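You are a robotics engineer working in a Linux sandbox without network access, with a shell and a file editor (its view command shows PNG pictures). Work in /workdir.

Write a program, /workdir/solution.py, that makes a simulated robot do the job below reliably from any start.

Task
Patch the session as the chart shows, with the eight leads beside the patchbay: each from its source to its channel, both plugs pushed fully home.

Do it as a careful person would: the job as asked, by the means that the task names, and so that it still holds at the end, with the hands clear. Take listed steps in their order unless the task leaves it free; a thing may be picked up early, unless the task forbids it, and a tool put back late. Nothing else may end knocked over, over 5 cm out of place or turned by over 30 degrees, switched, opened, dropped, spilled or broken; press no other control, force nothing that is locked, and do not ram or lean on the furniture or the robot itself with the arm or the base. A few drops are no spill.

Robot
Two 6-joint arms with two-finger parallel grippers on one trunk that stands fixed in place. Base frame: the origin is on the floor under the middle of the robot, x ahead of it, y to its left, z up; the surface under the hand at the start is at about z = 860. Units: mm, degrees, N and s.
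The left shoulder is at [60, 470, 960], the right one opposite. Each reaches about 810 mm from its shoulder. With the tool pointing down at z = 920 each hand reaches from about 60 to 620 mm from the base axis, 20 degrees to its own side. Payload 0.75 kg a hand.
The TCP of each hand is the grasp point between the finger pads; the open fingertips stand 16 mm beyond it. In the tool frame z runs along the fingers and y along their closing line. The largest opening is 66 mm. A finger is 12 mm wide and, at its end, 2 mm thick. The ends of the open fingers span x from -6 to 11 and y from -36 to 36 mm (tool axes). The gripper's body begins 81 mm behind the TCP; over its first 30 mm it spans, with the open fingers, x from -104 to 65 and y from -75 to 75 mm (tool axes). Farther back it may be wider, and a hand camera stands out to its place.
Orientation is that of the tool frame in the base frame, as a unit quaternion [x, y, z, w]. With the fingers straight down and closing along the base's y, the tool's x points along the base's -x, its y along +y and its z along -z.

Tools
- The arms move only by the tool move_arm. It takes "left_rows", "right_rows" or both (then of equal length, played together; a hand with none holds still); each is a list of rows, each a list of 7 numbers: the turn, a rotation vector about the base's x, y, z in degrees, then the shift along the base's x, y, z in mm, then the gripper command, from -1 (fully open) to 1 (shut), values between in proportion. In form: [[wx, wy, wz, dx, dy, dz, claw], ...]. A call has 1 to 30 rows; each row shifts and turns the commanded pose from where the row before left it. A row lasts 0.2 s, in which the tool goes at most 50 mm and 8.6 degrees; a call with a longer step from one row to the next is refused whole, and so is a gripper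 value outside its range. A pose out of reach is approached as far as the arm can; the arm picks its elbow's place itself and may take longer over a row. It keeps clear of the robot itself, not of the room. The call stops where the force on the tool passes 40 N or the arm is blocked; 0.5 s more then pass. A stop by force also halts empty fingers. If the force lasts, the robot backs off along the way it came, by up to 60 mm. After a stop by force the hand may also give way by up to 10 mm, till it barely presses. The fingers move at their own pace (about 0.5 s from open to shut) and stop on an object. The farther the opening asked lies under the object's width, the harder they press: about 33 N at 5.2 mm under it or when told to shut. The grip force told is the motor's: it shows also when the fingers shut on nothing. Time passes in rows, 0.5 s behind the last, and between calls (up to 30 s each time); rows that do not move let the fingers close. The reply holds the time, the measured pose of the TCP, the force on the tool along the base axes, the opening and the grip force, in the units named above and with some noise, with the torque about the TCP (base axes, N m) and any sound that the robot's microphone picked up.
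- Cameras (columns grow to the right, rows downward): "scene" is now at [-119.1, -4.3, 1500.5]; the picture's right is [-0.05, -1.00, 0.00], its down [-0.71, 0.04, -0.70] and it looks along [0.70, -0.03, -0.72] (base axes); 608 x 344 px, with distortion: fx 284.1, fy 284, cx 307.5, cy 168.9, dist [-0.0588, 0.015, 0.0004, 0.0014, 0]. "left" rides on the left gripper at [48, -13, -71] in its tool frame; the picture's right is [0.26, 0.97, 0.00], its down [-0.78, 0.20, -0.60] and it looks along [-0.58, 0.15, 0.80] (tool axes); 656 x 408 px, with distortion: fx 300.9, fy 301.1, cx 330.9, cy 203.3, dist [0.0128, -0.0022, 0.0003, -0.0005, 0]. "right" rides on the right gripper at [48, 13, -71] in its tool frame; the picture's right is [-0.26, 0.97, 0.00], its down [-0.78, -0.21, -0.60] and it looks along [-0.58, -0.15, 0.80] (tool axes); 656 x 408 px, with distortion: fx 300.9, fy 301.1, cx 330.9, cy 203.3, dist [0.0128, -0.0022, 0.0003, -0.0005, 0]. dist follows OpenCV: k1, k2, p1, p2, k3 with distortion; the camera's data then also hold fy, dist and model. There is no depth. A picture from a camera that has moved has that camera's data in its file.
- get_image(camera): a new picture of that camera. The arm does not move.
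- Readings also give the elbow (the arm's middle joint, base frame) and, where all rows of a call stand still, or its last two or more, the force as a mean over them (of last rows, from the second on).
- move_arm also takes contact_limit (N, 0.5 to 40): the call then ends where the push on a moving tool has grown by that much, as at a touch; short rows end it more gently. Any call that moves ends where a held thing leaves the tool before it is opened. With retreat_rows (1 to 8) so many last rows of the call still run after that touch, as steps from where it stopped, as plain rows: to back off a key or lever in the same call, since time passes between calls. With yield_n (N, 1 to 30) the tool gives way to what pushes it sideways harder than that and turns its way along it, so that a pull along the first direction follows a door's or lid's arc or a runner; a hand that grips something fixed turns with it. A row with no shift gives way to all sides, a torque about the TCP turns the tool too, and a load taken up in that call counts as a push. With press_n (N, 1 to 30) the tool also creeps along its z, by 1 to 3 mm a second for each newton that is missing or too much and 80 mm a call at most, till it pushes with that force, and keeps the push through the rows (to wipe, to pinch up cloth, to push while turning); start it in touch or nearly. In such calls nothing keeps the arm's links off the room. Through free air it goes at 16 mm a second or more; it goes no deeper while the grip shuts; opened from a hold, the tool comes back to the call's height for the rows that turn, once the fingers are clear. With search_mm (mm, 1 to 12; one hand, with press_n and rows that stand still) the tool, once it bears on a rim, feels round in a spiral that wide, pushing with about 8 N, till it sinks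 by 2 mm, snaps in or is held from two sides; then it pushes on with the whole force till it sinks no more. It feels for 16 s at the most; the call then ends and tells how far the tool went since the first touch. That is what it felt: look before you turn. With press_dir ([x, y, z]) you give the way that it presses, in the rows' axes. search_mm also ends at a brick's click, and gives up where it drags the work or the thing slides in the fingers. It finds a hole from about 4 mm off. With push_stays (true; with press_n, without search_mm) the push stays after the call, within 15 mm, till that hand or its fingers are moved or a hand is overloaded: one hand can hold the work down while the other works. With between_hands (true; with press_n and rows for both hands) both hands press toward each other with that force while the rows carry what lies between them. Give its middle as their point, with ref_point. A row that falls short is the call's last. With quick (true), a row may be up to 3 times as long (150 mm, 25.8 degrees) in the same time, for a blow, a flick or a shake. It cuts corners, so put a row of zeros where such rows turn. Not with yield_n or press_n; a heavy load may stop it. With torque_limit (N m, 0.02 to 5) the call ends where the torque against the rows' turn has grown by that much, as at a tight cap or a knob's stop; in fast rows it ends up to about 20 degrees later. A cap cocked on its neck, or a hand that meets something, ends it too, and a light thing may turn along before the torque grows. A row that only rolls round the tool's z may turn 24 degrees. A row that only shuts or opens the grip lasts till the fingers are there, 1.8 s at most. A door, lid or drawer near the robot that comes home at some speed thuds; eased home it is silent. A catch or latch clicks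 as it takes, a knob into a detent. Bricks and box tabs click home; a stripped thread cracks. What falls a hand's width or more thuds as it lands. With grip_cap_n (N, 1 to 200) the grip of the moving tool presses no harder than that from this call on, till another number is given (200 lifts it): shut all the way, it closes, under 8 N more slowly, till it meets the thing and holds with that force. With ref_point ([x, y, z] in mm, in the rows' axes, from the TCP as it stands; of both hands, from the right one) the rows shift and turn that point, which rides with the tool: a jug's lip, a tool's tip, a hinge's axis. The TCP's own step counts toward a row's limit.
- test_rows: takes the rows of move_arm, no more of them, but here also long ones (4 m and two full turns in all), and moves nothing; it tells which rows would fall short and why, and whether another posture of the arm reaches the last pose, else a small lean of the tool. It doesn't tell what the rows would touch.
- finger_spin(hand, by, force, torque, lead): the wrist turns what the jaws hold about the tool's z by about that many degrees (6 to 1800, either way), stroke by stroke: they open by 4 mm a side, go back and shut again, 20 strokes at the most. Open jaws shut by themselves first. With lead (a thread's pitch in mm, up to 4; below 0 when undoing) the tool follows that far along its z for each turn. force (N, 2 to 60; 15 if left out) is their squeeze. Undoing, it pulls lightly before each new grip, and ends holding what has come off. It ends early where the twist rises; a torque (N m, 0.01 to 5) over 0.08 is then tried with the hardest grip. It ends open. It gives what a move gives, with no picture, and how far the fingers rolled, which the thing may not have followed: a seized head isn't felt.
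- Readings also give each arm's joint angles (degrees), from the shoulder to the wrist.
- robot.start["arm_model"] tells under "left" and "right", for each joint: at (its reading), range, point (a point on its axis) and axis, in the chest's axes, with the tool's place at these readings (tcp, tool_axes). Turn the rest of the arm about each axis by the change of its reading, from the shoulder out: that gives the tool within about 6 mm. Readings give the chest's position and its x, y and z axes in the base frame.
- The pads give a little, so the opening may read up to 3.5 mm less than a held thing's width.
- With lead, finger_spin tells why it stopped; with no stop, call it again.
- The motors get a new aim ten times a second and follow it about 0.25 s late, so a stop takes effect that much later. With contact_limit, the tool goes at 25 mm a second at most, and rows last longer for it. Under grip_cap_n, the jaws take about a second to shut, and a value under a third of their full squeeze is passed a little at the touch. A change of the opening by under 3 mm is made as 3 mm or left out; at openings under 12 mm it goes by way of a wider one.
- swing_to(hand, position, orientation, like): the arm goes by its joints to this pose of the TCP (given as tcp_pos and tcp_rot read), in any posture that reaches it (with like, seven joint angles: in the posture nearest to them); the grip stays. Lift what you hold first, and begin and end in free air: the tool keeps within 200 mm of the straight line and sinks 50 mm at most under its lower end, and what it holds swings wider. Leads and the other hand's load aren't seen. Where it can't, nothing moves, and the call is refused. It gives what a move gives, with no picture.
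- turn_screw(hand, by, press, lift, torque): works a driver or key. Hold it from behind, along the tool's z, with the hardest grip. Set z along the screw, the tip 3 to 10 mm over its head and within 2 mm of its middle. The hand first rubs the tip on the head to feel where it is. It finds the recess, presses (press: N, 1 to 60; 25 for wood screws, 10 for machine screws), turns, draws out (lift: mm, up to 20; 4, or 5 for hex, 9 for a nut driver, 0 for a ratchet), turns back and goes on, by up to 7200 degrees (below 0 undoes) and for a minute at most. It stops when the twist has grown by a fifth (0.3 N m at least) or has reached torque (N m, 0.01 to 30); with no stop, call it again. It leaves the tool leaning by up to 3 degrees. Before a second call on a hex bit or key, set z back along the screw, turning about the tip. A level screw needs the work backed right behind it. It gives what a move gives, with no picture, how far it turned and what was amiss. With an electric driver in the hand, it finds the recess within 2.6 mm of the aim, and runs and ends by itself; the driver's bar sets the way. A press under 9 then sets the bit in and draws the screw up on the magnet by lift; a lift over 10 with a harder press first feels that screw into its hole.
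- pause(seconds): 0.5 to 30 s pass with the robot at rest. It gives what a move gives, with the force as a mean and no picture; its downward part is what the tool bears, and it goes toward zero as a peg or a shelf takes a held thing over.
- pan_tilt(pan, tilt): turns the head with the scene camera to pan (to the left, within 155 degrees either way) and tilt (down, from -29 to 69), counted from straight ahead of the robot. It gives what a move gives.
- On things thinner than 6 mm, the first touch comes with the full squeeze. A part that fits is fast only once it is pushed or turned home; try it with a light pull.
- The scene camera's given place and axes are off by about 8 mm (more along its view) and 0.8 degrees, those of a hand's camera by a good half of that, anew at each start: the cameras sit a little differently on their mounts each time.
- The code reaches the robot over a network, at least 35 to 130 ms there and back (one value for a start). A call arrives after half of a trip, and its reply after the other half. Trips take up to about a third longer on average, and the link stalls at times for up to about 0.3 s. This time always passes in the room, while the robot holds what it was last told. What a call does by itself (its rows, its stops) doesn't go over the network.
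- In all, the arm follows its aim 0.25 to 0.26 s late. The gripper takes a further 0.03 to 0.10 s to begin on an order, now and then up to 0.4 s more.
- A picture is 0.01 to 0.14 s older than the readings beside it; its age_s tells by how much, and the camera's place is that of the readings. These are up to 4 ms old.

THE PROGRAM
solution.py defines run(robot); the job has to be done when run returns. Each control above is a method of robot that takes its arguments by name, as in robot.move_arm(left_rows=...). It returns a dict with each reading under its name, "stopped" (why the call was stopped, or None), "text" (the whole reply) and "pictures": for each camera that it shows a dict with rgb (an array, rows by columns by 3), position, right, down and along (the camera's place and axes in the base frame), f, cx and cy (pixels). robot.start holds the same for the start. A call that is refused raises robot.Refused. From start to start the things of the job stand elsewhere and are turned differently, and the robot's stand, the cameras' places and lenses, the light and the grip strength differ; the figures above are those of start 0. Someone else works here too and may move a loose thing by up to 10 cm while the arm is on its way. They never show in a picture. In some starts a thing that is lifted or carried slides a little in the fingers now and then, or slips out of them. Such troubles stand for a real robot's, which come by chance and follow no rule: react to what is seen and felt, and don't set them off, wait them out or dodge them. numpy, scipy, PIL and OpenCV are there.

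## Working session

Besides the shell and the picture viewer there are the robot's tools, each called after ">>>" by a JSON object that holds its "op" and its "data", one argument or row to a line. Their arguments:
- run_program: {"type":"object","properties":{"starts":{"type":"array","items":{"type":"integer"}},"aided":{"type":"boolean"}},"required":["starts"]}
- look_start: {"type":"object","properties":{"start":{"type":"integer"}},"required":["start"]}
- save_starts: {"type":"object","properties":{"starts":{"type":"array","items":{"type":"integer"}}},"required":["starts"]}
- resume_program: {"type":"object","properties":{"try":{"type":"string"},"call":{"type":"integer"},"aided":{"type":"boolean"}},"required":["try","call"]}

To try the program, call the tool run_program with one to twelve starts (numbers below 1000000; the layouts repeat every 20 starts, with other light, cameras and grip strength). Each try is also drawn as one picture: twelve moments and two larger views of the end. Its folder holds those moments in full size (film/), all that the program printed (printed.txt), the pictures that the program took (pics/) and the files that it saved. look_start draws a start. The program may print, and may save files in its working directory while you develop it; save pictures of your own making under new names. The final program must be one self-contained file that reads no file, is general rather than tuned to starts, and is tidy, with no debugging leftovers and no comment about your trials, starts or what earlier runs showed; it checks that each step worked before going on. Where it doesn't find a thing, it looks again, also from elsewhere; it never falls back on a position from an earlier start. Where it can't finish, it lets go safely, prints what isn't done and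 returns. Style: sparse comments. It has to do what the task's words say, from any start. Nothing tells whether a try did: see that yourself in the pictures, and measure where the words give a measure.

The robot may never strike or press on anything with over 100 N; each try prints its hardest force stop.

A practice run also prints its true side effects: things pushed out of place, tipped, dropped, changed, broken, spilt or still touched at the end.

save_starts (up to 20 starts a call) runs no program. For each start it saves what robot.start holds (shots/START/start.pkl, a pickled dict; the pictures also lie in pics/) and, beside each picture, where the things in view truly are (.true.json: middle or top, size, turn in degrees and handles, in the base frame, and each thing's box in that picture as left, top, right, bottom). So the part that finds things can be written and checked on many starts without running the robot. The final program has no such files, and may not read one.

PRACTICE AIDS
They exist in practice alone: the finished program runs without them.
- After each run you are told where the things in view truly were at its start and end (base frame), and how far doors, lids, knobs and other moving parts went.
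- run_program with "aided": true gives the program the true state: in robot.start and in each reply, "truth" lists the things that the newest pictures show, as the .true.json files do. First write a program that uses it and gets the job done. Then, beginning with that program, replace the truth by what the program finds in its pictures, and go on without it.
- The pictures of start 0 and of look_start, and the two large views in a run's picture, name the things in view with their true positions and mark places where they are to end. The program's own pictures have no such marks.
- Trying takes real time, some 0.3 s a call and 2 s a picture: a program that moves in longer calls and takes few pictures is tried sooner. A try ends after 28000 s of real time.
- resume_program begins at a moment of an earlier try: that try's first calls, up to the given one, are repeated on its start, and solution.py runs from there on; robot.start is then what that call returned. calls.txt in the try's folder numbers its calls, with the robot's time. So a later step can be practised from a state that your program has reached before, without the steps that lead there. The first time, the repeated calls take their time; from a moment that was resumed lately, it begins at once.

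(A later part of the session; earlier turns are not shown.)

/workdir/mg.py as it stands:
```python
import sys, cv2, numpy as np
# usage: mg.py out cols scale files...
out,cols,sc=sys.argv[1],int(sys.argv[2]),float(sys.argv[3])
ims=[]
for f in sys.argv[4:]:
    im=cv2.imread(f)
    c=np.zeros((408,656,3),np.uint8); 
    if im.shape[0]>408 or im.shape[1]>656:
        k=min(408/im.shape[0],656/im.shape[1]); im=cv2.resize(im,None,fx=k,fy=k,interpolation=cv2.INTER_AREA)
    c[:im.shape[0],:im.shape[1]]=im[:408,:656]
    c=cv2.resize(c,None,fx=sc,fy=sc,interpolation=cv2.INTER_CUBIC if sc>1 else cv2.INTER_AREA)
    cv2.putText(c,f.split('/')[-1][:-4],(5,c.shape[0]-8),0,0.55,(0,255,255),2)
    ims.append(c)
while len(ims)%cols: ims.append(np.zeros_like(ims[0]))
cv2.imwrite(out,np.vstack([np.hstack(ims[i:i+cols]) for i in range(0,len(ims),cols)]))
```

```bash
cd /workdir; cut -c1-260 runs/011_start0/log.txt | grep -v "img "
```

```text
[1 2] mv l 8  [ 254.8  417.5 1111.6] F [ 5.3 -2.   4.7] gap 65.9 0.3   
[2 5] mv r 9  [ 256.6 -418.1 1113.9] F [5.  1.5 5. ] gap 65.9 0.0   
[3 5] bay [371.4  37.6 910. ] 4.0 0.74
[5 6] mv l 4  [ 314.9  338.9 1035.8] F [-6.3  4.  -2.7] gap 65.9 0.1   
[6 6] mount [ 0.  -1.1 -1.5]
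[7 10] mv l 14  [ 337.4  200.  1028.7] F [-6.7  7.5 -3.5] gap 65.9 0.0   
[8 10]    look l [ -6.7 154.6 119.5] marks (43, 4) reach 16.0 moved [ 7.7 -5.6  2.3]
[9 14] mv l 13  [ 317.   340.3 1043.5] F [ 8.1 -3.5  2. ] gap 65.9 0.1   
[10 14]    look l [-20.5 300.8 134.8] marks None reach 16.0 moved [0. 0. 0.]
[10 14]    plugs yellow [(array([ 31., 381., -43.]), 175, 0.78), (array([ 34., 417., -43.]), 175, 0.58)]
[10 14]    plugs purple [(array([126., 467., -42.]), -179, 0.81)]
[11 17] mv l 3  [ 314.1  436.6 1038.3] F [ 8.6 -1.7  2.3] gap 65.9 0.1   
[12 17]    look l [-19.7 399.7 130.4] marks None reach 16.0 moved [0. 0. 0.]
[12 17]    plugs red [(array([-20., 238., -40.]), -164, 0.79), (array([-29., 274., -39.]), -161, 0.7)]
[12 17]    plugs purple [(array([126., 506., -44.]), 178, 0.87), (array([126., 470., -45.]), 180, 0.85)]
[14 21] mv r 5  [ 358.7 -266.7 1036.9] F [-9.6 -5.2 -4.8] gap 65.9 0.1   
[15 21] mount [-0.2  2.7  2.8]
[16 24] mv r 14  [ 360.7 -126.2 1028.5] F [ -9.1 -11.   -5.1] gap 65.9 0.0   
[17 24]    look r [  -9.4 -168.   117.7] marks (46, 1) reach 16.0 moved [ 12.5 -10.6   0.9]
[18 28] mv r 14  [ 356.8 -259.9 1041.6] F [10.8  7.1  3. ] gap 65.9 0.1   
[19 28]    look r [ -20.4 -300.4  133.2] marks None reach 16.0 moved [0. 0. 0.]
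[19 28]    plugs blue [(array([ -18., -206.,  -42.]), 177, 0.85), (array([ -20., -242.,  -43.]), 177, 0.68)]
[19 28]    plugs green [(array([ -15., -349.,  -41.]), 178, 0.88), (array([ -17., -385.,  -41.]), 178, 0.81)]
[19 28]    plugs pink [(array([ -42., -443.,  -39.]), -175, 0.75), (array([ -40., -478.,  -38.]), -174, 0.75)]
[20 31] mv r 3  [ 361.1 -359.3 1039.5] F [9.6 4.4 3.2] gap 65.9 0.0   
[21 31]    look r [ -21.1 -400.4  131.4] marks None reach 16.0 moved [0. 0. 0.]
[21 31]    plugs blue [(array([ -19., -245.,  -40.]), 176, 0.87), (array([ -17., -210.,  -39.]), 176, 0.77)]
[21 31]    plugs green [(array([ -17., -387.,  -41.]), 177, 0.76), (array([ -14., -351.,  -42.]), 177, 0.75)]
[21 31]    plugs pink [(array([ -40., -480.,  -37.]), -175, 0.83), (array([ -42., -445.,  -39.]), -176, 0.78)]
[21 31] == point
[21 31] grasp 11.91 28 [20.  0.]
[22 34] mv l 6  [320.2 319.2 920.4] F [ 0.7 -0.7  2.9] gap 50.0 0.1   
[23 34]    look l [-18.6 279.9   9.2] marks None reach 16.0 moved [0. 0. 0.]
[23 34]    plugs red [(array([-26., 271., -43.]), -164, 0.8)]
[23 34] grasp 7.89 28 [20.  0.]
[23 34]    tight [29. 20. 11.  7.  1. -0. -2.]
[24 37] mv l 6  [322.1 314.3 877.2] F [ 4.5 -0.2 13.9] gap 27.4 0.0   
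[24 37] picked at [ 6.3 -0.2 12.1]
[25 38] mv l 1  [322.8 312.2 877. ] F [ 3.  -0.9 11.5] gap 11.9 32.7   
[26 38]    look l [-16.4 271.8 -34.1] marks None reach 16.0 moved [0. 0. 0.]
[26 38]    held [ 9.2 -0.8  1.6] angle 30.07 side 3.13 q 0.41 tip [-61.1 260.5 -66.5] [([302.0, 306.0, 867.0], 90), ([313.0, 274.0, 866.0], 90)]
[27 41] mv l 15  [338.7 280.3 915.5] F [0.5 0.1 3.1] gap 11.9 32.5   
[28 41]    look l [ -2.6 238.1   6.5] marks None reach 16.0 moved [0. 0. 0.]
[29 44] mv l 10 {'grip_cap_n': 8} [344.6 251.1 944.4] F [-8.   9.7 -0.8] gap 12.6 9.2   
[30 44]    look l [  1.9 207.6  35.4] marks None reach 16.0 moved [0. 0. 0.]
[31 45] mv l 1 {'grip_cap_n': 200} [344.7 250.6 944.6] F [-6.5  7.7 -1.6] gap 11.9 32.8   
[32 47] mv l 4  [ 340.8  250.4 1025.1] F [-0.2  0.  -4.9] gap 11.9 33.2   
[33 47]    look l [ -2.4 207.9 117.2] marks None reach 16.0 moved [0. 0. 0.]
[33 47]    held [ 3.9  0.2 12.1] angle 33.61 side 1.08 q 0.63 tip [ -3.2 175.7  63.8] [([343.0, 242.0, 1002.0], 35), ([324.0, 280.0, 868.0], 81)]
[33 47] stance 11.88 0.72
[34 52] mv l 21  [375.5 183.7 993. ] F [ 1.2 -0.5  3.9] gap 11.9 33.0   
[35 52]    look l [ 29.5 135.6  84.2] marks (26, 3) reach 16.0 moved [ 0.2 -0.1  0.2]
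[35 52]    held [ 3.6  0.2 12.7] angle 34.2 side 0.67 q 0.69 tip [ 28.  133.6  21.6] [([378.0, 179.0, 967.0], 4), ([339.0, 241.0, 873.0], 73)]
[35 52] miss [-2.   0.6 21.3] [-0.1  0.  -1. ]
[36 53] mv l 2  [372.8 184.6 978.9] F [ 8.6 -5.6  0.1] gap 11.9 33.1   
[37 53]    look l [ 26.6 135.9  70.4] marks (22, 4) reach 8.0 moved [-0.  -0.  -0.1]
[37 53]    held [ 0.6  1.1 20.1] angle 49.06 side -1.58 q 0.64 tip [ 24.6 136.5   5.2] [([377.0, 179.0, 954.0], 1), ([339.0, 241.0, 873.0], 72)]
[37 53] miss [-5.4  3.5  4.9] [-0.2  0.2 -1. ]
[38 55] mv l 3  [365.  191.9 977.9] F [ 7.  -5.8 -0.5] gap 11.9 33.0   
[39 55]    look l [ 17.5 142.9  70. ] marks (18, 3) reach 11.0 moved [-1.   0.3 -0.3]
[39 55]    held [ 3.3  0.3 12.1] angle 44.34 side -0.33 q 0.55 tip [ 26.4 136.    9.7] [([373.0, 181.0, 955.0], 16), ([339.0, 242.0, 873.0], 73)]
[39 55] miss [-3.6  3.   9.4] [ 0.1 -0.  -1. ]
[40 56] mv l 1  [372.6 185.7 972.7] F [-6.8  4.1 -1.4] gap 11.9 32.5   
[41 56]    look l [ 25.4 136.5  64.8] marks (19, 3) reach 9.0 moved [-0.3  0.2 -0. ]
[41 56]    held [ 1.9  0.8 16.6] angle 40.76 side -0.29 q 0.74 tip [ 35.  127.8   1.7] [([379.0, 177.0, 949.0], 10), ([339.0, 241.0, 873.0], 72)]
[41 56] miss [ 5.  -5.2  1.4] [ 0. -0. -1.]
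[42 57] mv l 1  [370.8 188.8 980.3] F [ 0.3 -0.8 -5.4] gap 11.9 33.4   
[43 57]    look l [ 23.8 140.1  72.3] marks (24, 2) reach 6.0 moved [ 0.3  0.1 -0.3]
[43 57]    held [ 3.5  0.2 13. ] angle 34.36 side 0.84 q 0.69 tip [ 33.2 132.4  10.6] [([377.0, 181.0, 956.0], 8), ([339.0, 241.0, 873.0], 72)]
[43 57] miss [ 3.2 -0.6 10.3] [ 0.1 -0.1 -1. ]
[44 58] mv l 1  [372.7 184.3 976.4] F [-6.8  4.1 -1.8] gap 11.9 33.0   
[45 67] mv l 3 {'press_n': 10, 'search_mm': 6} [373.6 184.8 952.2] F [ 0.2 -1.   1.2] gap 11.9 33.1 stopped in row 3 (left hand): it sank and bears again, or is held from two sides; the commanded pose is now the measured one  [-3.7, 4.3, -18.8]
[46 67]    look l [ 27.  135.8  43.6] marks (10, 11) reach 9.0 moved [-0.1 -0.1  0.2]
[46 67]    held [ 5.5 -0.3  7.1] angle 34.33 side 0.87 q 0.54 tip [ 26.9 135.1 -15.4] [([377.0, 179.0, 928.0], 0), ([340.0, 242.0, 869.0], 79)]
[47 70] mv l 12 {'press_n': 18, 'yield_n': 2} [375.4 184.4 951.2] F [-6.4  4.7 21.3] gap 11.5 33.5   
[48 73] mv l 12 {'press_n': 24, 'yield_n': 2} [375.8 184.6 950.7] F [-9.9  8.1 29.2] gap 11.9 33.6   
[49 76] mv l 12 {'press_n': 30, 'yield_n': 2} [376.5 184.3 949.1] F [-10.1   9.6  35. ] gap 11.9 33.0   
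[50 76]    look l [ 28.4 134.9  41.1] marks (13, 3) reach 8.0 moved [-0.7 -0.   0.2]
[50 76]    held [ 5.1 -0.4  6.2] angle 36.53 side 1.82 q 0.53 tip [ 31.6 131.6 -16.7] [([378.0, 178.0, 927.0], 2), ([340.0, 242.0, 869.0], 80)]
[50 76]    tight [-1.  0.]
[51 77] mv l 1  [375.3 185.6 949. ] F [ 4.  -0.5  8.1] gap 11.9 33.0   
[52 78] mv l 1  [366.9 190.2 933.9] F [ 0.2 -1.7  3.3] gap 23.8 0.2   
[52 78]    tight [ 4. 14. 30. 45. 68.]
[53 80] mv l 4  [ 343.9  211.  1017.2] F [-0.4  0.  -5.5] gap 23.8 0.2   
[53 80] == point
[54 82] mv l 8  [ 319.1  268.5 1038.8] F [-6.9  5.6 -3.6] gap 65.5 0.0   
[55 82]    look l [-18.8 225.7 128.5] marks (6, 23) reach 11.0 moved [ 0.7 -0.6 -0.9]
[55 82]    plugs red [(array([ 11., 195., -41.]), 167, 0.68)]
[56 82] grasp 5.15 22 [  0.  -19.8]
[57 84] mv l 7  [339.8 261.7 923. ] F [ 0.1 -1.5  4.2] gap 49.7 0.0   
[58 84]    look l [ -0.5 218.5  12.6] marks None reach 11.0 moved [0. 0. 0.]
[58 84] grasp 5.15 22 [  0.  -19.8]
[58 84]    tight [15. 10.  6.  3.  1. -2. -5. -7.]
[59 86] mv l 7  [358.7 244.6 881.7] F [-2.2  5.4 15. ] gap 22.0 0.7   
[59 86] picked at [ 6.  -2.2 13. ]
[60 87] mv l 1  [359.5 244.3 880.4] F [-0.6  2.4  9.5] gap 11.9 32.6   
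[61 87]    look l [ 17.7 199.2 -30.4] marks None reach 12.0 moved [0. 0. 0.]
[61 87]    held [10.3 -0.6  8.5] angle 44.58 side 3.37 q 0.24 tip [-23.5 195.4 -78.3] [([377.0, 179.0, 927.0], 1), ([341.0, 243.0, 868.0], 82)]
[61 87]    tight [ 4. 11. 26. 25. 24. 26. 25. 24. 24. 27. 30. 36. 43. 49. 51. 53. 54. 50. 48. 48. 28.  8.]
[62 92] mv l 21  [338.2 274.  920.5] F [ 1.  -0.4  3.8] gap 11.9 33.1   
[63 92]    look l [ -1.7 230.4  11.4] marks None reach 12.0 moved [0. 0. 0.]
[63 92]    tight [ 4.  3.  3.  8. 15. 22. 28. 30. 29. 28. 27.]
[64 95] mv l 10 {'grip_cap_n': 200} [341.  255.7 942.9] F [ 4.7 -0.1  0.3] gap 11.9 33.4   
[65 95]    look l [ -0.1 212.6  33.8] marks None reach 12.0 moved [0. 0. 0.]
[66 96] mv l 1 {'grip_cap_n': 200} [341.  255.7 942.9] F [ 4.4 -0.6  0.6] gap 11.9 32.6   
[67 98] mv l 4  [ 342.9  249.8 1029.2] F [ 0.  -0.1 -5.1] gap 11.9 33.0   
[68 98]    look l [  1.5 206.1 120.7] marks None reach 12.0 moved [0. 0. 0.]
[68 98]    held [ 6.2  0.1 11.1] angle 36.32 side 0.44 q 0.72 tip [  1.8 168.9  70.3] [([377.0, 179.0, 927.0], 0), ([345.0, 238.0, 1008.0], 38)]
[68 98] stance 12.39 0.32
[69 103] mv l 23  [321.8 100.7 993.2] F [ 1.3 -0.6  4.4] gap 11.9 32.7   
[70 103]    look l [-30.4  55.9  84.7] marks (26, 12) reach 12.0 moved [1.1 0.6 1. ]
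[70 103]    held [ 6.3  0.1 11.6] angle 30.29 side 0.77 q 0.53 tip [-28.3  52.4  21.5] [([377.0, 179.0, 927.0], 0), ([322.0, 97.0, 968.0], 3)]
[70 103] miss [ 1.7 -4.6 21.2] [ 0. -0. -1.]
[71 104] mv l 2  [321.3 101.7 977.3] F [-6.   7.3 -2.3] gap 11.9 33.4   
[72 104]    look l [-30.6  56.9  69. ] marks (25, 15) reach 5.0 moved [ 0.1 -0.  -0.1]
[72 104]    held [ 6.1  0.1 11.2] angle 36.4 side -0.11 q 0.7 tip [-33.6  60.4   6.5] [([377.0, 179.0, 927.0], 0), ([321.0, 100.0, 952.0], 6)]
[72 104] miss [-3.6  3.4  6.2] [-0.1  0.1 -1. ]
[73 105] mv l 1  [322.6 104.3 978.4] F [ 6.6 -6.9  0.2] gap 11.9 32.7   
[74 105]    look l [-29.7  59.3  70.4] marks (24, 15) reach 7.0 moved [0.1 0.1 0. ]
[74 105]    held [ 6.   0.2 12.5] angle 32.11 side 0.79 q 0.61 tip [-25.7  54.6   6.8] [([377.0, 179.0, 927.0], 0), ([324.0, 100.0, 954.0], 0)]
[74 105] miss [ 4.3 -2.4  6.5] [ 0.  -0.1 -1. ]
[75 107] mv l 1  [319.9 102.5 976.9] F [-6.6  6.2 -1.6] gap 11.9 33.4   
[76 107]    look l [-32.1  57.9  68.7] marks (24, 16) reach 6.0 moved [0.3 0.1 0.2]
[76 107]    held [ 6.4  0.1 11.7] angle 30.46 side 0.91 q 0.59 tip [-31.1  55.8   5.4] [([377.0, 179.0, 927.0], 0), ([320.0, 100.0, 952.0], 4)]
[76 107] miss [-1.1 -1.2  5.1] [ 0. -0. -1.]
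[77 108] mv l 1  [322.  102.8 977.3] F [-5.3  6.8 -2. ] gap 11.9 33.1   
[78 108]    look l [-29.6  57.7  68.9] marks (24, 15) reach 5.0 moved [ 0.1 -0.  -0.1]
[78 108]    held [ 6.   0.1 11.5] angle 36.61 side -0.05 q 0.67 tip [-32.6  61.    6.3] [([377.0, 179.0, 927.0], 0), ([322.0, 100.0, 952.0], 6)]
[78 108] miss [-2.6  4.   6. ] [-0.1  0.1 -1. ]
[79 109] mv l 1  [321.8 104.  979.5] F [ 7.  -6.5 -0.1] gap 11.9 32.9   
[80 119] mv l 3 {'press_n': 10, 'search_mm': 6} [321.7 105.2 943.2] F [0.6 0.8 1.8] gap 11.9 32.9 stopped in row 3 (left hand): it sank and bears again, or is held from two sides; the commanded pose is now the measured one  [0.2, -0.2, -10.3]
[81 119]    look l [-31.6  59.3  35.2] marks (16, 13) reach 10.0 moved [-0.1 -0.   0.6]
[81 119]    held [ 7.9 -0.8  7.5] angle 27.8 side 1.23 q 0.43 tip [-26.7  51.7 -24.5] [([377.0, 179.0, 927.0], 0), ([322.0, 99.0, 919.0], 0)]
[82 123] mv l 12 {'press_n': 18, 'yield_n': 2} [322.8 104.9 939.7] F [-5.7  9.2 21.1] gap 11.5 32.7  snap 
[83 123]    look l [-31.4  59.   32.1] marks (13, 8) reach 6.0 moved [-0.4  0.1  0.3]
[83 123]    held [ 8.2 -0.8  6.2] angle 29.0 side 1.29 q 0.4 tip [-25.9  50.6 -26.5] [([377.0, 179.0, 927.0], 0), ([323.0, 99.0, 916.0], 1)]
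[83 123]    tight [-1. -1.]
[84 124] mv l 1  [321.8 105.6 940.4] F [ 3.4 -3.4 -2.5] gap 11.9 32.8   
[85 125] mv l 1  [319.8 106.6 938.6] F [ 1.6 -4.4  0.1] gap 23.8 0.1   
[85 125]    tight [ 4.  9. 25. 44. 68.]
[86 126] mv l 4  [ 300.9  132.4 1022.4] F [ 2.2  0.1 -4.4] gap 23.8 0.1   
[86 126] == point
[87 128] mv l 9  [ 318.8  269.2 1040.6] F [-6.9  5.2 -3.5] gap 65.5 0.1   
[88 128]    look l [-18.8 226.8 130.6] marks (6, 23) reach 10.0 moved [ 0.4 -0.5 -0.9]
[89 128] real 628.75
```

```bash
cd /workdir && for s in 1 3 12; do echo; cut -c1-230 runs/011_start$s/log.txt | grep -v "img " | sed -n '/== point/,$p' | grep -v "^ "; done
```

```text
[21 31] == point
[21 31] grasp 8.47 28 [-10.   0.]
[22 35] mv l 7  [335.5 223.1 918.5] F [ 1.7 -0.5  4.3] gap 49.9 0.0   
[23 35]    look l [  7.9 243.    8.8] marks None reach 16.0 moved [0. 0. 0.]
[23 35]    plugs red [(array([ 27., 241., -46.]), -177, 0.76)]
[23 35] grasp 9.16 28 [-10. -10.]
[23 35]    tight [28. 23. 19. 15.  7.  0. -1.]
[24 37] mv l 6  [353.3 222.1 878.9] F [-5.9  3.6 17.7] gap 28.5 1.2   
[24 37] picked at [ 2.4 -0.7 15.8]
[25 38] mv l 1  [355.2 222.9 877.7] F [-3.4  3.9 12.6] gap 12.2 32.8   
[26 38]    look l [ 28.  245.5 -31.6] marks None reach 16.0 moved [0. 0. 0.]
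[26 38]    held [ 6.6  0.  13.8] angle 87.68 side 1.38 q 0.35 tip [-23.7 239.7 -59. ] [([340.0, 217.0, 867.0], 90), ([339.0, 178.0, 866.0], 90)]
[27 42] mv l 18  [327.2 206.5 915.2] F [ 2.1 -0.1  2.2] gap 12.2 32.9   
[28 42]    look l [  0.  225.9   1.7] marks None reach 16.0 moved [0. 0. 0.]
[29 45] mv l 10 {'grip_cap_n': 8} [326.9 183.5 948.6] F [ 6.2 -6.6 -1.1] gap 12.5 8.0   
[30 45]    look l [  2.  203.5  38. ] marks None reach 16.0 moved [0. 0. 0.]
[31 47] mv l 1 {'grip_cap_n': 200} [326.9 183.3 948.7] F [ 6.9 -6.6  0.1] gap 11.8 32.9   
[32 48] mv l 4  [ 325.7  185.5 1030.8] F [-0.2 -0.7 -4.7] gap 11.8 32.7   
[33 48]    look l [  0.4 206.  121.2] marks None reach 16.0 moved [0. 0. 0.]
[33 48]    held [ 4.   0.2 12.2] angle 20.6 side 1.86 q 0.57 tip [ -1.4 183.9  62.5] [([323.0, 171.0, 1008.0], 34), ([351.0, 175.0, 880.0], 59)]
[33 48] stance 12.84 0.7
[34 53] mv l 21  [351.5 111.7 995.8] F [ 0.6 -1.   3.3] gap 11.8 32.7   
[35 53]    look l [ 30.9 134.3  87.9] marks (22, 14) reach 16.0 moved [1.2 0.5 1.4]
[35 53]    held [ 3.1  0.1 11.9] angle 33.33 side 0.23 q 0.65 tip [ 20.1 141.3  27.5] [([347.0, 107.0, 972.0], 15), ([363.0, 177.0, 882.0], 56)]
[35 53] miss [-9.9  8.3 27.2] [-0.2  0.2 -1. ]
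[36 55] mv l 3  [347.9 115.4 973.2] F [ 8.6 -7.4 -0.1] gap 11.8 33.0   
[37 55]    look l [ 26.4 138.4  67.7] marks (28, 4) reach 11.0 moved [0.1 1.3 0.7]
[37 55]    held [ 2.8  0.2 12.5] angle 34.5 side 0.16 q 0.7 tip [ 28.7 136.    5.8] [([348.0, 107.0, 952.0], 0), ([364.0, 177.0, 882.0], 56)]
[37 55] miss [-1.3  3.   5.5] [-0.  0. -1.]
[38 56] mv l 1  [348.8 113.3 973.3] F [ 8.1 -6.8 -0.5] gap 11.8 33.0   
[39 56]    look l [ 26.8 136.1  68.2] marks (27, 5) reach 5.0 moved [0.3 0.5 0.2]
[39 56]    held [ 2.3  0.3 13.2] angle 37.23 side -0.18 q 0.65 tip [ 28.9 133.7   6. ] [([349.0, 104.0, 953.0], 1), ([364.0, 177.0, 882.0], 56)]
[39 56] miss [-1.1  0.7  5.7] [-0.  0. -1.]
[40 57] mv l 1  [346.4 114.2 973.6] F [ 7.7 -7.5 -0.3] gap 11.8 32.5   
[41 57]    look l [ 24.6 137.1  68.7] marks (27, 5) reach 6.0 moved [-0.4  0.3  0.1]
[41 57]    held [ 0.5  0.9 17.9] angle 49.8 side -1.2 q 0.64 tip [ 24.5 137.6   5.4] [([347.0, 105.0, 953.0], 4), ([364.0, 177.0, 882.0], 56)]
[41 57] miss [-5.5  4.6  5.1] [-0.2  0.2 -1. ]
[42 59] mv l 2  [343.6 119.6 971.9] F [ 4.6 -8.5 -1.8] gap 11.8 33.7   
[43 59]    look l [ 19.4 143.   68.9] marks (19, 2) reach 10.0 moved [-0.5  1.3  0.9]
[43 59]    held [ 3.7  0.1 17.3] angle 87.96 side -1.77 q 0.4 tip [  5.3 157.5  15.7] [([346.0, 107.0, 955.0], 16), ([364.0, 177.0, 882.0], 56)]
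[43 59] miss [-24.7  24.5  15.4] [-0.4  0.4 -0.8]
[43 59]    tight [49. 46. 34. 22.  9.  1.]
[44 61] mv l 5  [347.9 117.2 963.2] F [ 1.7 -1.   3.8] gap 11.8 33.2   
[45 74] mv l 3 {'press_n': 10, 'search_mm': 6} [349.9 120.6 925.1] F [-1.7  2.   4. ] gap 11.8 33.3 stopped in row 3 (left hand): it sank and bears again, or is held from two sides; the commanded pose is now the measured one  [1.9
[46 74]    look l [ 22.5 144.6  21.3] marks None reach 13.0 moved [0. 0. 0.]
[46 74]    held [-4.3  1.4 11.3] angle 15.13 side -2.09 q 0.03 tip [ 61.3 102.4   2.7] [([360.0, 102.0, 925.0], 71), ([368.0, 179.0, 882.0], 55)]
[47 78] mv l 12 {'press_n': 18, 'yield_n': 2} [350.6 118.7 923.7] F [-5.5  4.5 17.2] gap 11.8 33.3   
[48 79] mv l 12 {'press_n': 24, 'yield_n': 2} [350.7 118.6 924.9] F [-1.6  0.9  2.5] gap 11.8 33.4 stopped in row 4 (left hand): the force on the tool passed its limit at 40 N (the readings are from after the stop); the commanded 
[49 82] mv l 12 {'press_n': 30, 'yield_n': 2} [351.1 117.7 925.8] F [1.4 0.6 0.4] gap 11.8 32.9 stopped in row 11 (left hand): the force on the tool passed its limit at 40 N (the readings are from after the stop); the commanded po
[50 82]    look l [ 23.3 141.9  21.8] marks None reach 14.0 moved [0. 0. 0.]
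[50 82]    held [-12.4   0.7  17.4] angle 8.44 side 0.9 q -0.0 tip [68.  92.1 18.1] [([360.0, 98.0, 927.0], 74), ([368.0, 178.0, 882.0], 55)]
[50 82]    tight [-8. -8.]
[51 83] mv l 1  [351.2 118.1 935.7] F [ 2.9 -1.5 -6.9] gap 11.8 32.8   
[52 85] mv l 1  [351.6 118.2 937.1] F [1.  0.2 2.2] gap 23.7 0.1   
[52 85]    tight [-8.  9. 16. 31. 53.]
[53 86] mv l 4  [ 321.9  153.3 1001.6] F [ 0.8  1.6 -6.8] gap 23.7 0.1   
[53 86] == point
[54 90] mv l 14  [ 307.   207.9 1040. ] F [-7.5  6.3 -3.7] gap 65.9 0.0   
[55 90]    look l [-16.9 228.6 127.9] marks (8, 21) reach 11.0 moved [ 0.8 -0.6 -1.2]
[55 90]    plugs red [(array([ 67., 199., -41.]), 97, 0.72)]
[56 90] grasp 7.83 22 [-10.  20.]
[57 94] mv l 12  [366.9 192.  919.8] F [ 0.  -0.3  4.3] gap 49.9 0.0   
[58 94]    look l [ 41.1 214.5  11.8] marks (10, 10) reach 12.0 moved [-0.3 -1.1 -0.1]
[58 94] grasp 7.83 22 [-10.  20.]
[58 94]    tight [29. 22. 14. 12.  7.  1. -4.]
[59 96] mv l 6  [387.2 175.6 879.3] F [-9.9  8.7  9.9] gap 22.4 1.2   
[59 96] picked at [ 3.2  0.5 13.2]
[60 97] mv l 1  [388.8 174.1 878.2] F [-6.9  5.7  3. ] gap 9.0 33.4   
[60 97] Traceback (most recent call last):
<run_path>.Trouble: the fingers missed the plug

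[60 97] real 472.81

[21 31] == point
[21 31] grasp 8.6 28 [-10.   0.]
[22 35] mv l 7  [406.3 286.8 919.7] F [2.  0.3 4.4] gap 49.9 0.1   
[23 35]    look l [ -9.8 237.    8.7] marks None reach 16.0 moved [0. 0. 0.]
[23 35]    plugs red [(array([ 16., 240., -51.]), -177, 0.74)]
[23 35] grasp 8.66 28 [  0. -10.]
[23 35]    tight [28. 23. 19. 16. 14. 10.  3.  1. -2.]
[24 37] mv l 8  [434.1 294.3 878.3] F [-3.6  3.3 23.2] gap 28.3 0.4   
[24 37] picked at [ 4.5 -2.7 19.2]
[25 38] mv l 1  [435.6 297.3 877.3] F [-6.   4.9 18.2] gap 11.8 32.7   
[26 38]    look l [ 19.9 249.8 -33.1] marks None reach 16.0 moved [0. 0. 0.]
[26 38]    held [ 6.2  0.9 16. ] angle 87.73 side 0.98 q 0.38 tip [-34.3 244.7 -55.7] [([416.0, 296.0, 867.0], 90), ([415.0, 252.0, 866.0], 90)]
[27 43] mv l 19  [418.2 273.8 924.9] F [-0.7  1.9  8. ] gap 12.0 33.1   
[28 43]    look l [  2.2 224.8  12.1] marks None reach 16.0 moved [0. 0. 0.]
[29 46] mv l 10 {'grip_cap_n': 8} [412.  250.1 951.3] F [10.  -7.1  0.4] gap 12.4 8.9   
[30 46]    look l [ -1.3 201.   40.9] marks None reach 16.0 moved [0. 0. 0.]
[31 46] mv l 1 {'grip_cap_n': 200} [412.1 250.2 951.4] F [ 8.9 -6.5  0.5] gap 11.8 32.9   
[32 48] mv l 4  [ 417.9  261.2 1033.1] F [-0.5  0.  -4.7] gap 11.8 33.0   
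[33 48]    look l [  3.6 212.7 123. ] marks None reach 16.0 moved [0. 0. 0.]
[33 48]    held [ 8.8 -1.   6.9] angle 111.27 side -1.41 q 0.35 tip [  6.  157.3 134.1] [([416.0, 242.0, 1028.0], 110), ([416.0, 260.0, 867.0], 89)]
[33 48] stance -44.28 -176.38
[33 48]    tight [108. 109. 108. 108. 107. 107. 106. 106. 106. 106. 106. 106. 104.  -3.  86.  76.  67.  59.  53.  47.  42.  37.  33.  29.   4. -21.]
[34 52] mv l 29  [ 460.3  193.6 1004.8] F [-8.1  4.8  0.1] gap 11.8 33.5   
[35 52]    look l [ 50.2 149.4  96.5] marks None reach 16.0 moved [0. 0. 0.]
[35 52]    held [11.   0.5  4.4] angle 115.77 side -2.21 q 0.11 tip [ -0.7 127.2  77.7] [([452.0, 186.0, 993.0], 73), ([433.0, 233.0, 868.0], 82)]
[35 52] miss [-30.7  -5.8  77.4] [-0.9 -0.3 -0.2]
[35 52]    tight [ 62.  57.  42.  27.  12.  -1.  -9. -16. -24.]
[36 54] mv l 8  [453.4 187.  983.9] F [-11.    5.9  12.8] gap 11.8 32.6   
[37 54]    look l [ 43.6 145.1  73.8] marks None reach 16.0 moved [0. 0. 0.]
[37 54]    held [9.1 0.6 9.1] angle 106.15 side 0.43 q 0.18 tip [ 43.9 131.1  18.2] [([460.0, 185.0, 968.0], 16), ([436.0, 231.0, 868.0], 82)]
[37 54] miss [13.9 -1.9 17.9] [-0.2 -0.2 -1. ]
[37 54]    tight [-17. -25. -32.]
[38 56] mv l 2  [434.7 179.9 997.9] F [ 6.7 -5.7 26.1] gap 11.8 32.9   
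[39 56]    look l [ 25.  136.9  87.4] marks None reach 16.0 moved [0. 0. 0.]
[39 56]    held [ 2.   0.5 21.3] angle 103.2 side -0.89 q 0.28 tip [ 48.1 122.7  43.5] [([446.0, 180.0, 983.0], 1), ([442.0, 228.0, 876.0], 66)]
[39 56] miss [ 18.1 -10.3  43.2] [ 0.1 -0.1 -1. ]
[39 56]    tight [-14. -23. -28. -27.]
[40 57] mv l 3  [432.9 179.  998.4] F [-2.5  0.8  2.3] gap 11.8 33.4 stopped in row 3 (left hand): the force on the tool passed its limit at 51 N (the readings are from after the stop); the commanded pose is now the measured one  
[40 57] Traceback (most recent call last):
<run_path>.Trouble: the arm was stopped

[40 57] real 209.71

[21 31] == point
[21 31] grasp 9.67 28 [-10.   0.]
[22 35] mv l 7  [295.6 217.3 919.7] F [1.7 0.  4.4] gap 50.0 0.0   
[23 35]    look l [ -3.3 245.7   7.7] marks None reach 14.0 moved [0. 0. 0.]
[23 35]    plugs red [(array([ 11., 239., -47.]), -179, 0.74), (array([ 11., 202., -47.]), 178, 0.58)]
[23 35] grasp 9.41 28 [ 0. -5.]
[23 35]    tight [33. 28. 23. 19. 16.  8.  3.  2.]
[24 37] mv l 7  [316.6 211.1 879.8] F [-2.1  1.9 24.2] gap 28.5 1.0   
[24 37] picked at [ 5.3  1.5 14.2]
[25 38] mv l 1  [318.2 217.5 878.9] F [-6.7 11.2 23.3] gap 11.8 32.8   
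[26 38]    look l [ 17.1 245.2 -33.5] marks None reach 15.0 moved [0. 0. 0.]
[26 38]    held [ 8.4 -0.  10.1] angle 94.97 side 0.08 q 0.38 tip [-40.6 243.4 -42.4] [([302.0, 224.0, 867.0], 91), ([301.0, 182.0, 866.0], 90)]
[27 43] mv l 18  [299.6 196.5 918.8] F [-0.6  2.5  8. ] gap 12.0 32.8   
[28 43]    look l [  0.4 223.4   9.7] marks None reach 15.0 moved [0. 0. 0.]
[29 46] mv l 9 {'grip_cap_n': 8} [299.  173.4 945.5] F [  6.6 -10.1  -0.8] gap 12.5 8.8   
[30 46]    look l [ -0.4 200.1  34.2] marks None reach 15.0 moved [0. 0. 0.]
[31 47] mv l 1 {'grip_cap_n': 200} [298.4 174.2 945.8] F [ 3.4 -5.6 -2.8] gap 11.8 32.5   
[32 49] mv l 4  [ 300.7  183.9 1026.4] F [ 0.8 -0.4 -6.8] gap 11.8 32.5   
[33 49]    look l [  0.9 210.7 115.9] marks None reach 14.0 moved [0. 0. 0.]
[33 49]    held [ 7.5 -0.   6.8] angle 115.26 side 1.01 q 0.13 tip [  0.1 158.  130.5] [([304.0, 174.0, 1023.0], 118), ([297.0, 171.0, 867.0], 90)]
[33 49] Traceback (most recent call last):
<run_path>.Trouble: a jack is out of reach

[33 49] real 168.01
```

```bash
cd /workdir && python3 mg.py v/a.png 3 0.9 $(for n in 0023 0026 0028 0030 0033 0035 0037 0046 0050 0055 0070 0088; do ls runs/011_start0/im/${n}_*; done)
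```

```text
(no output)
```

View /workdir/v/a.png

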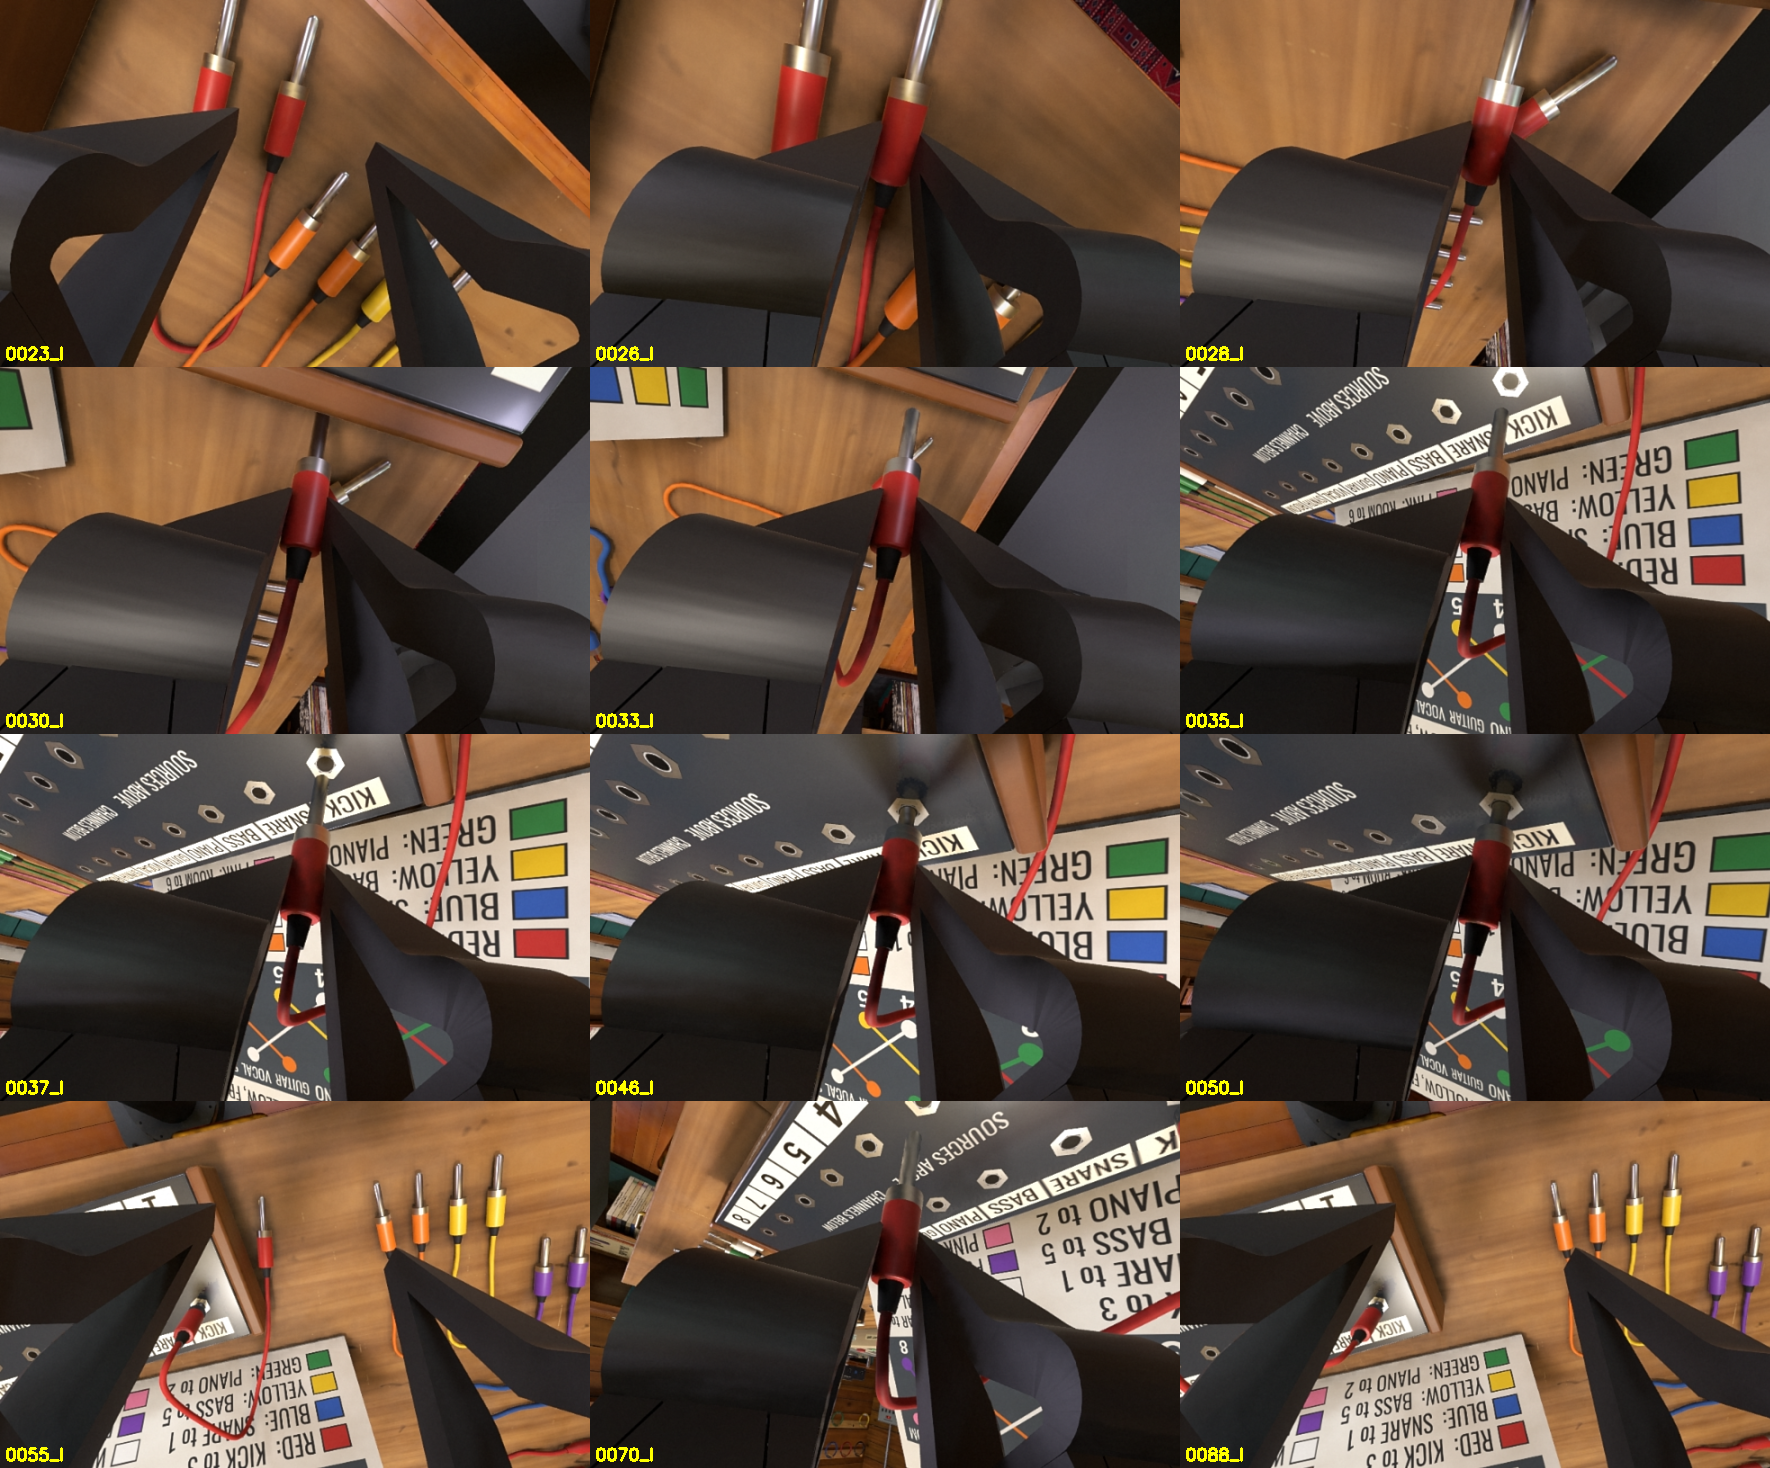

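View /workdir/runs/011_start0/film.png

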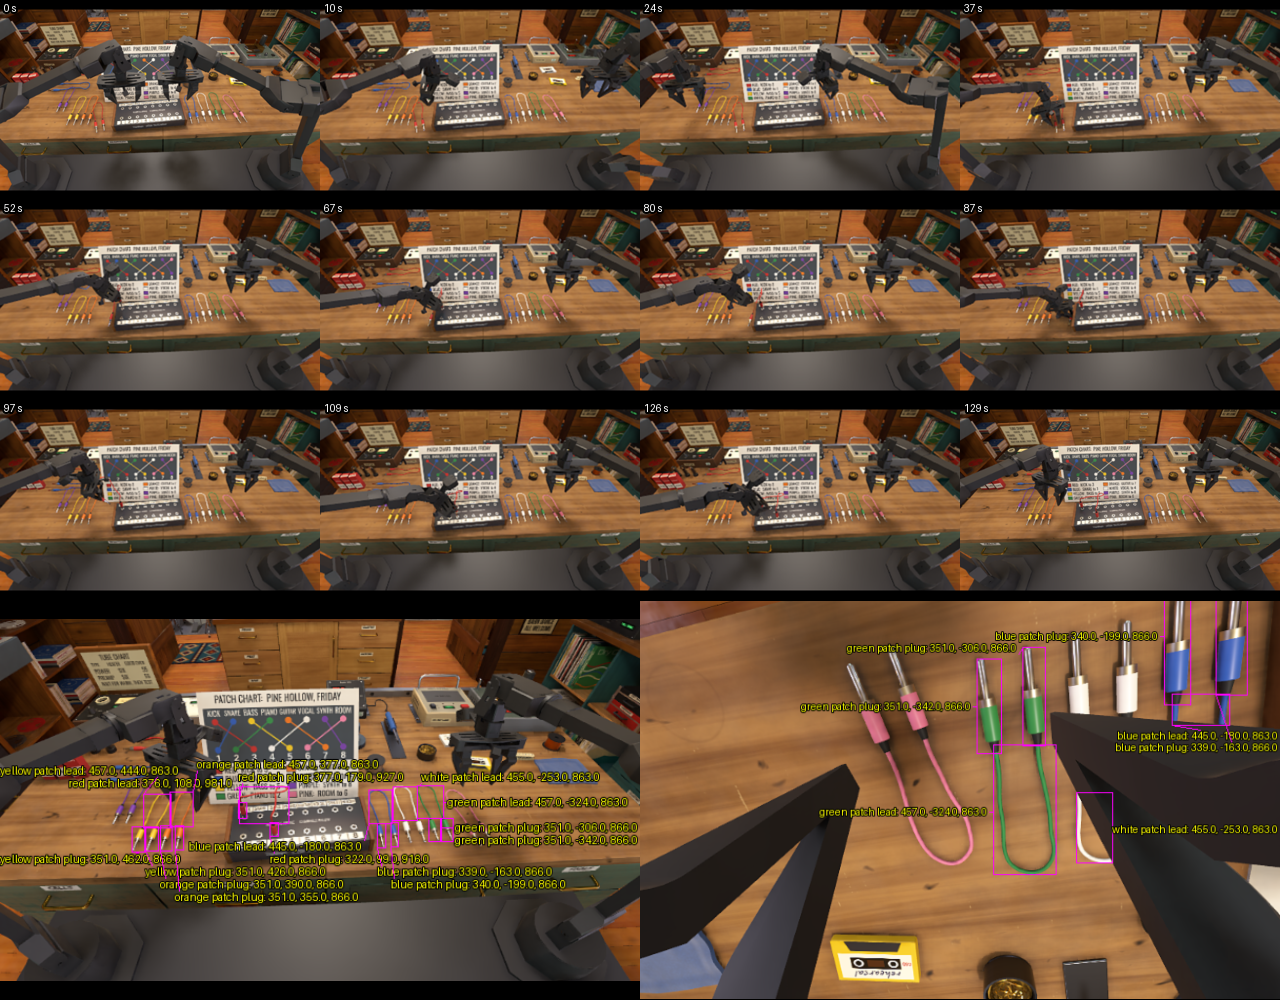

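```bash
cd /workdir && ls runs/011_start0/film; python3 mg.py v/a.png 3 0.9 runs/011_start1/im/{0023,0026,0028,0055,0058}_l.png runs/011_start3/im/{0023,0028,0030,0033}_l.png runs/011_start12/im/{0023,0028,0030}_l.png
```

```text
00_0s.png
01_10s.png
02_24s.png
03_37s.png
04_52s.png
05_67s.png
06_80s.png
07_87s.png
08_97s.png
09_109s.png
10_126s.png
11_129s.png
```

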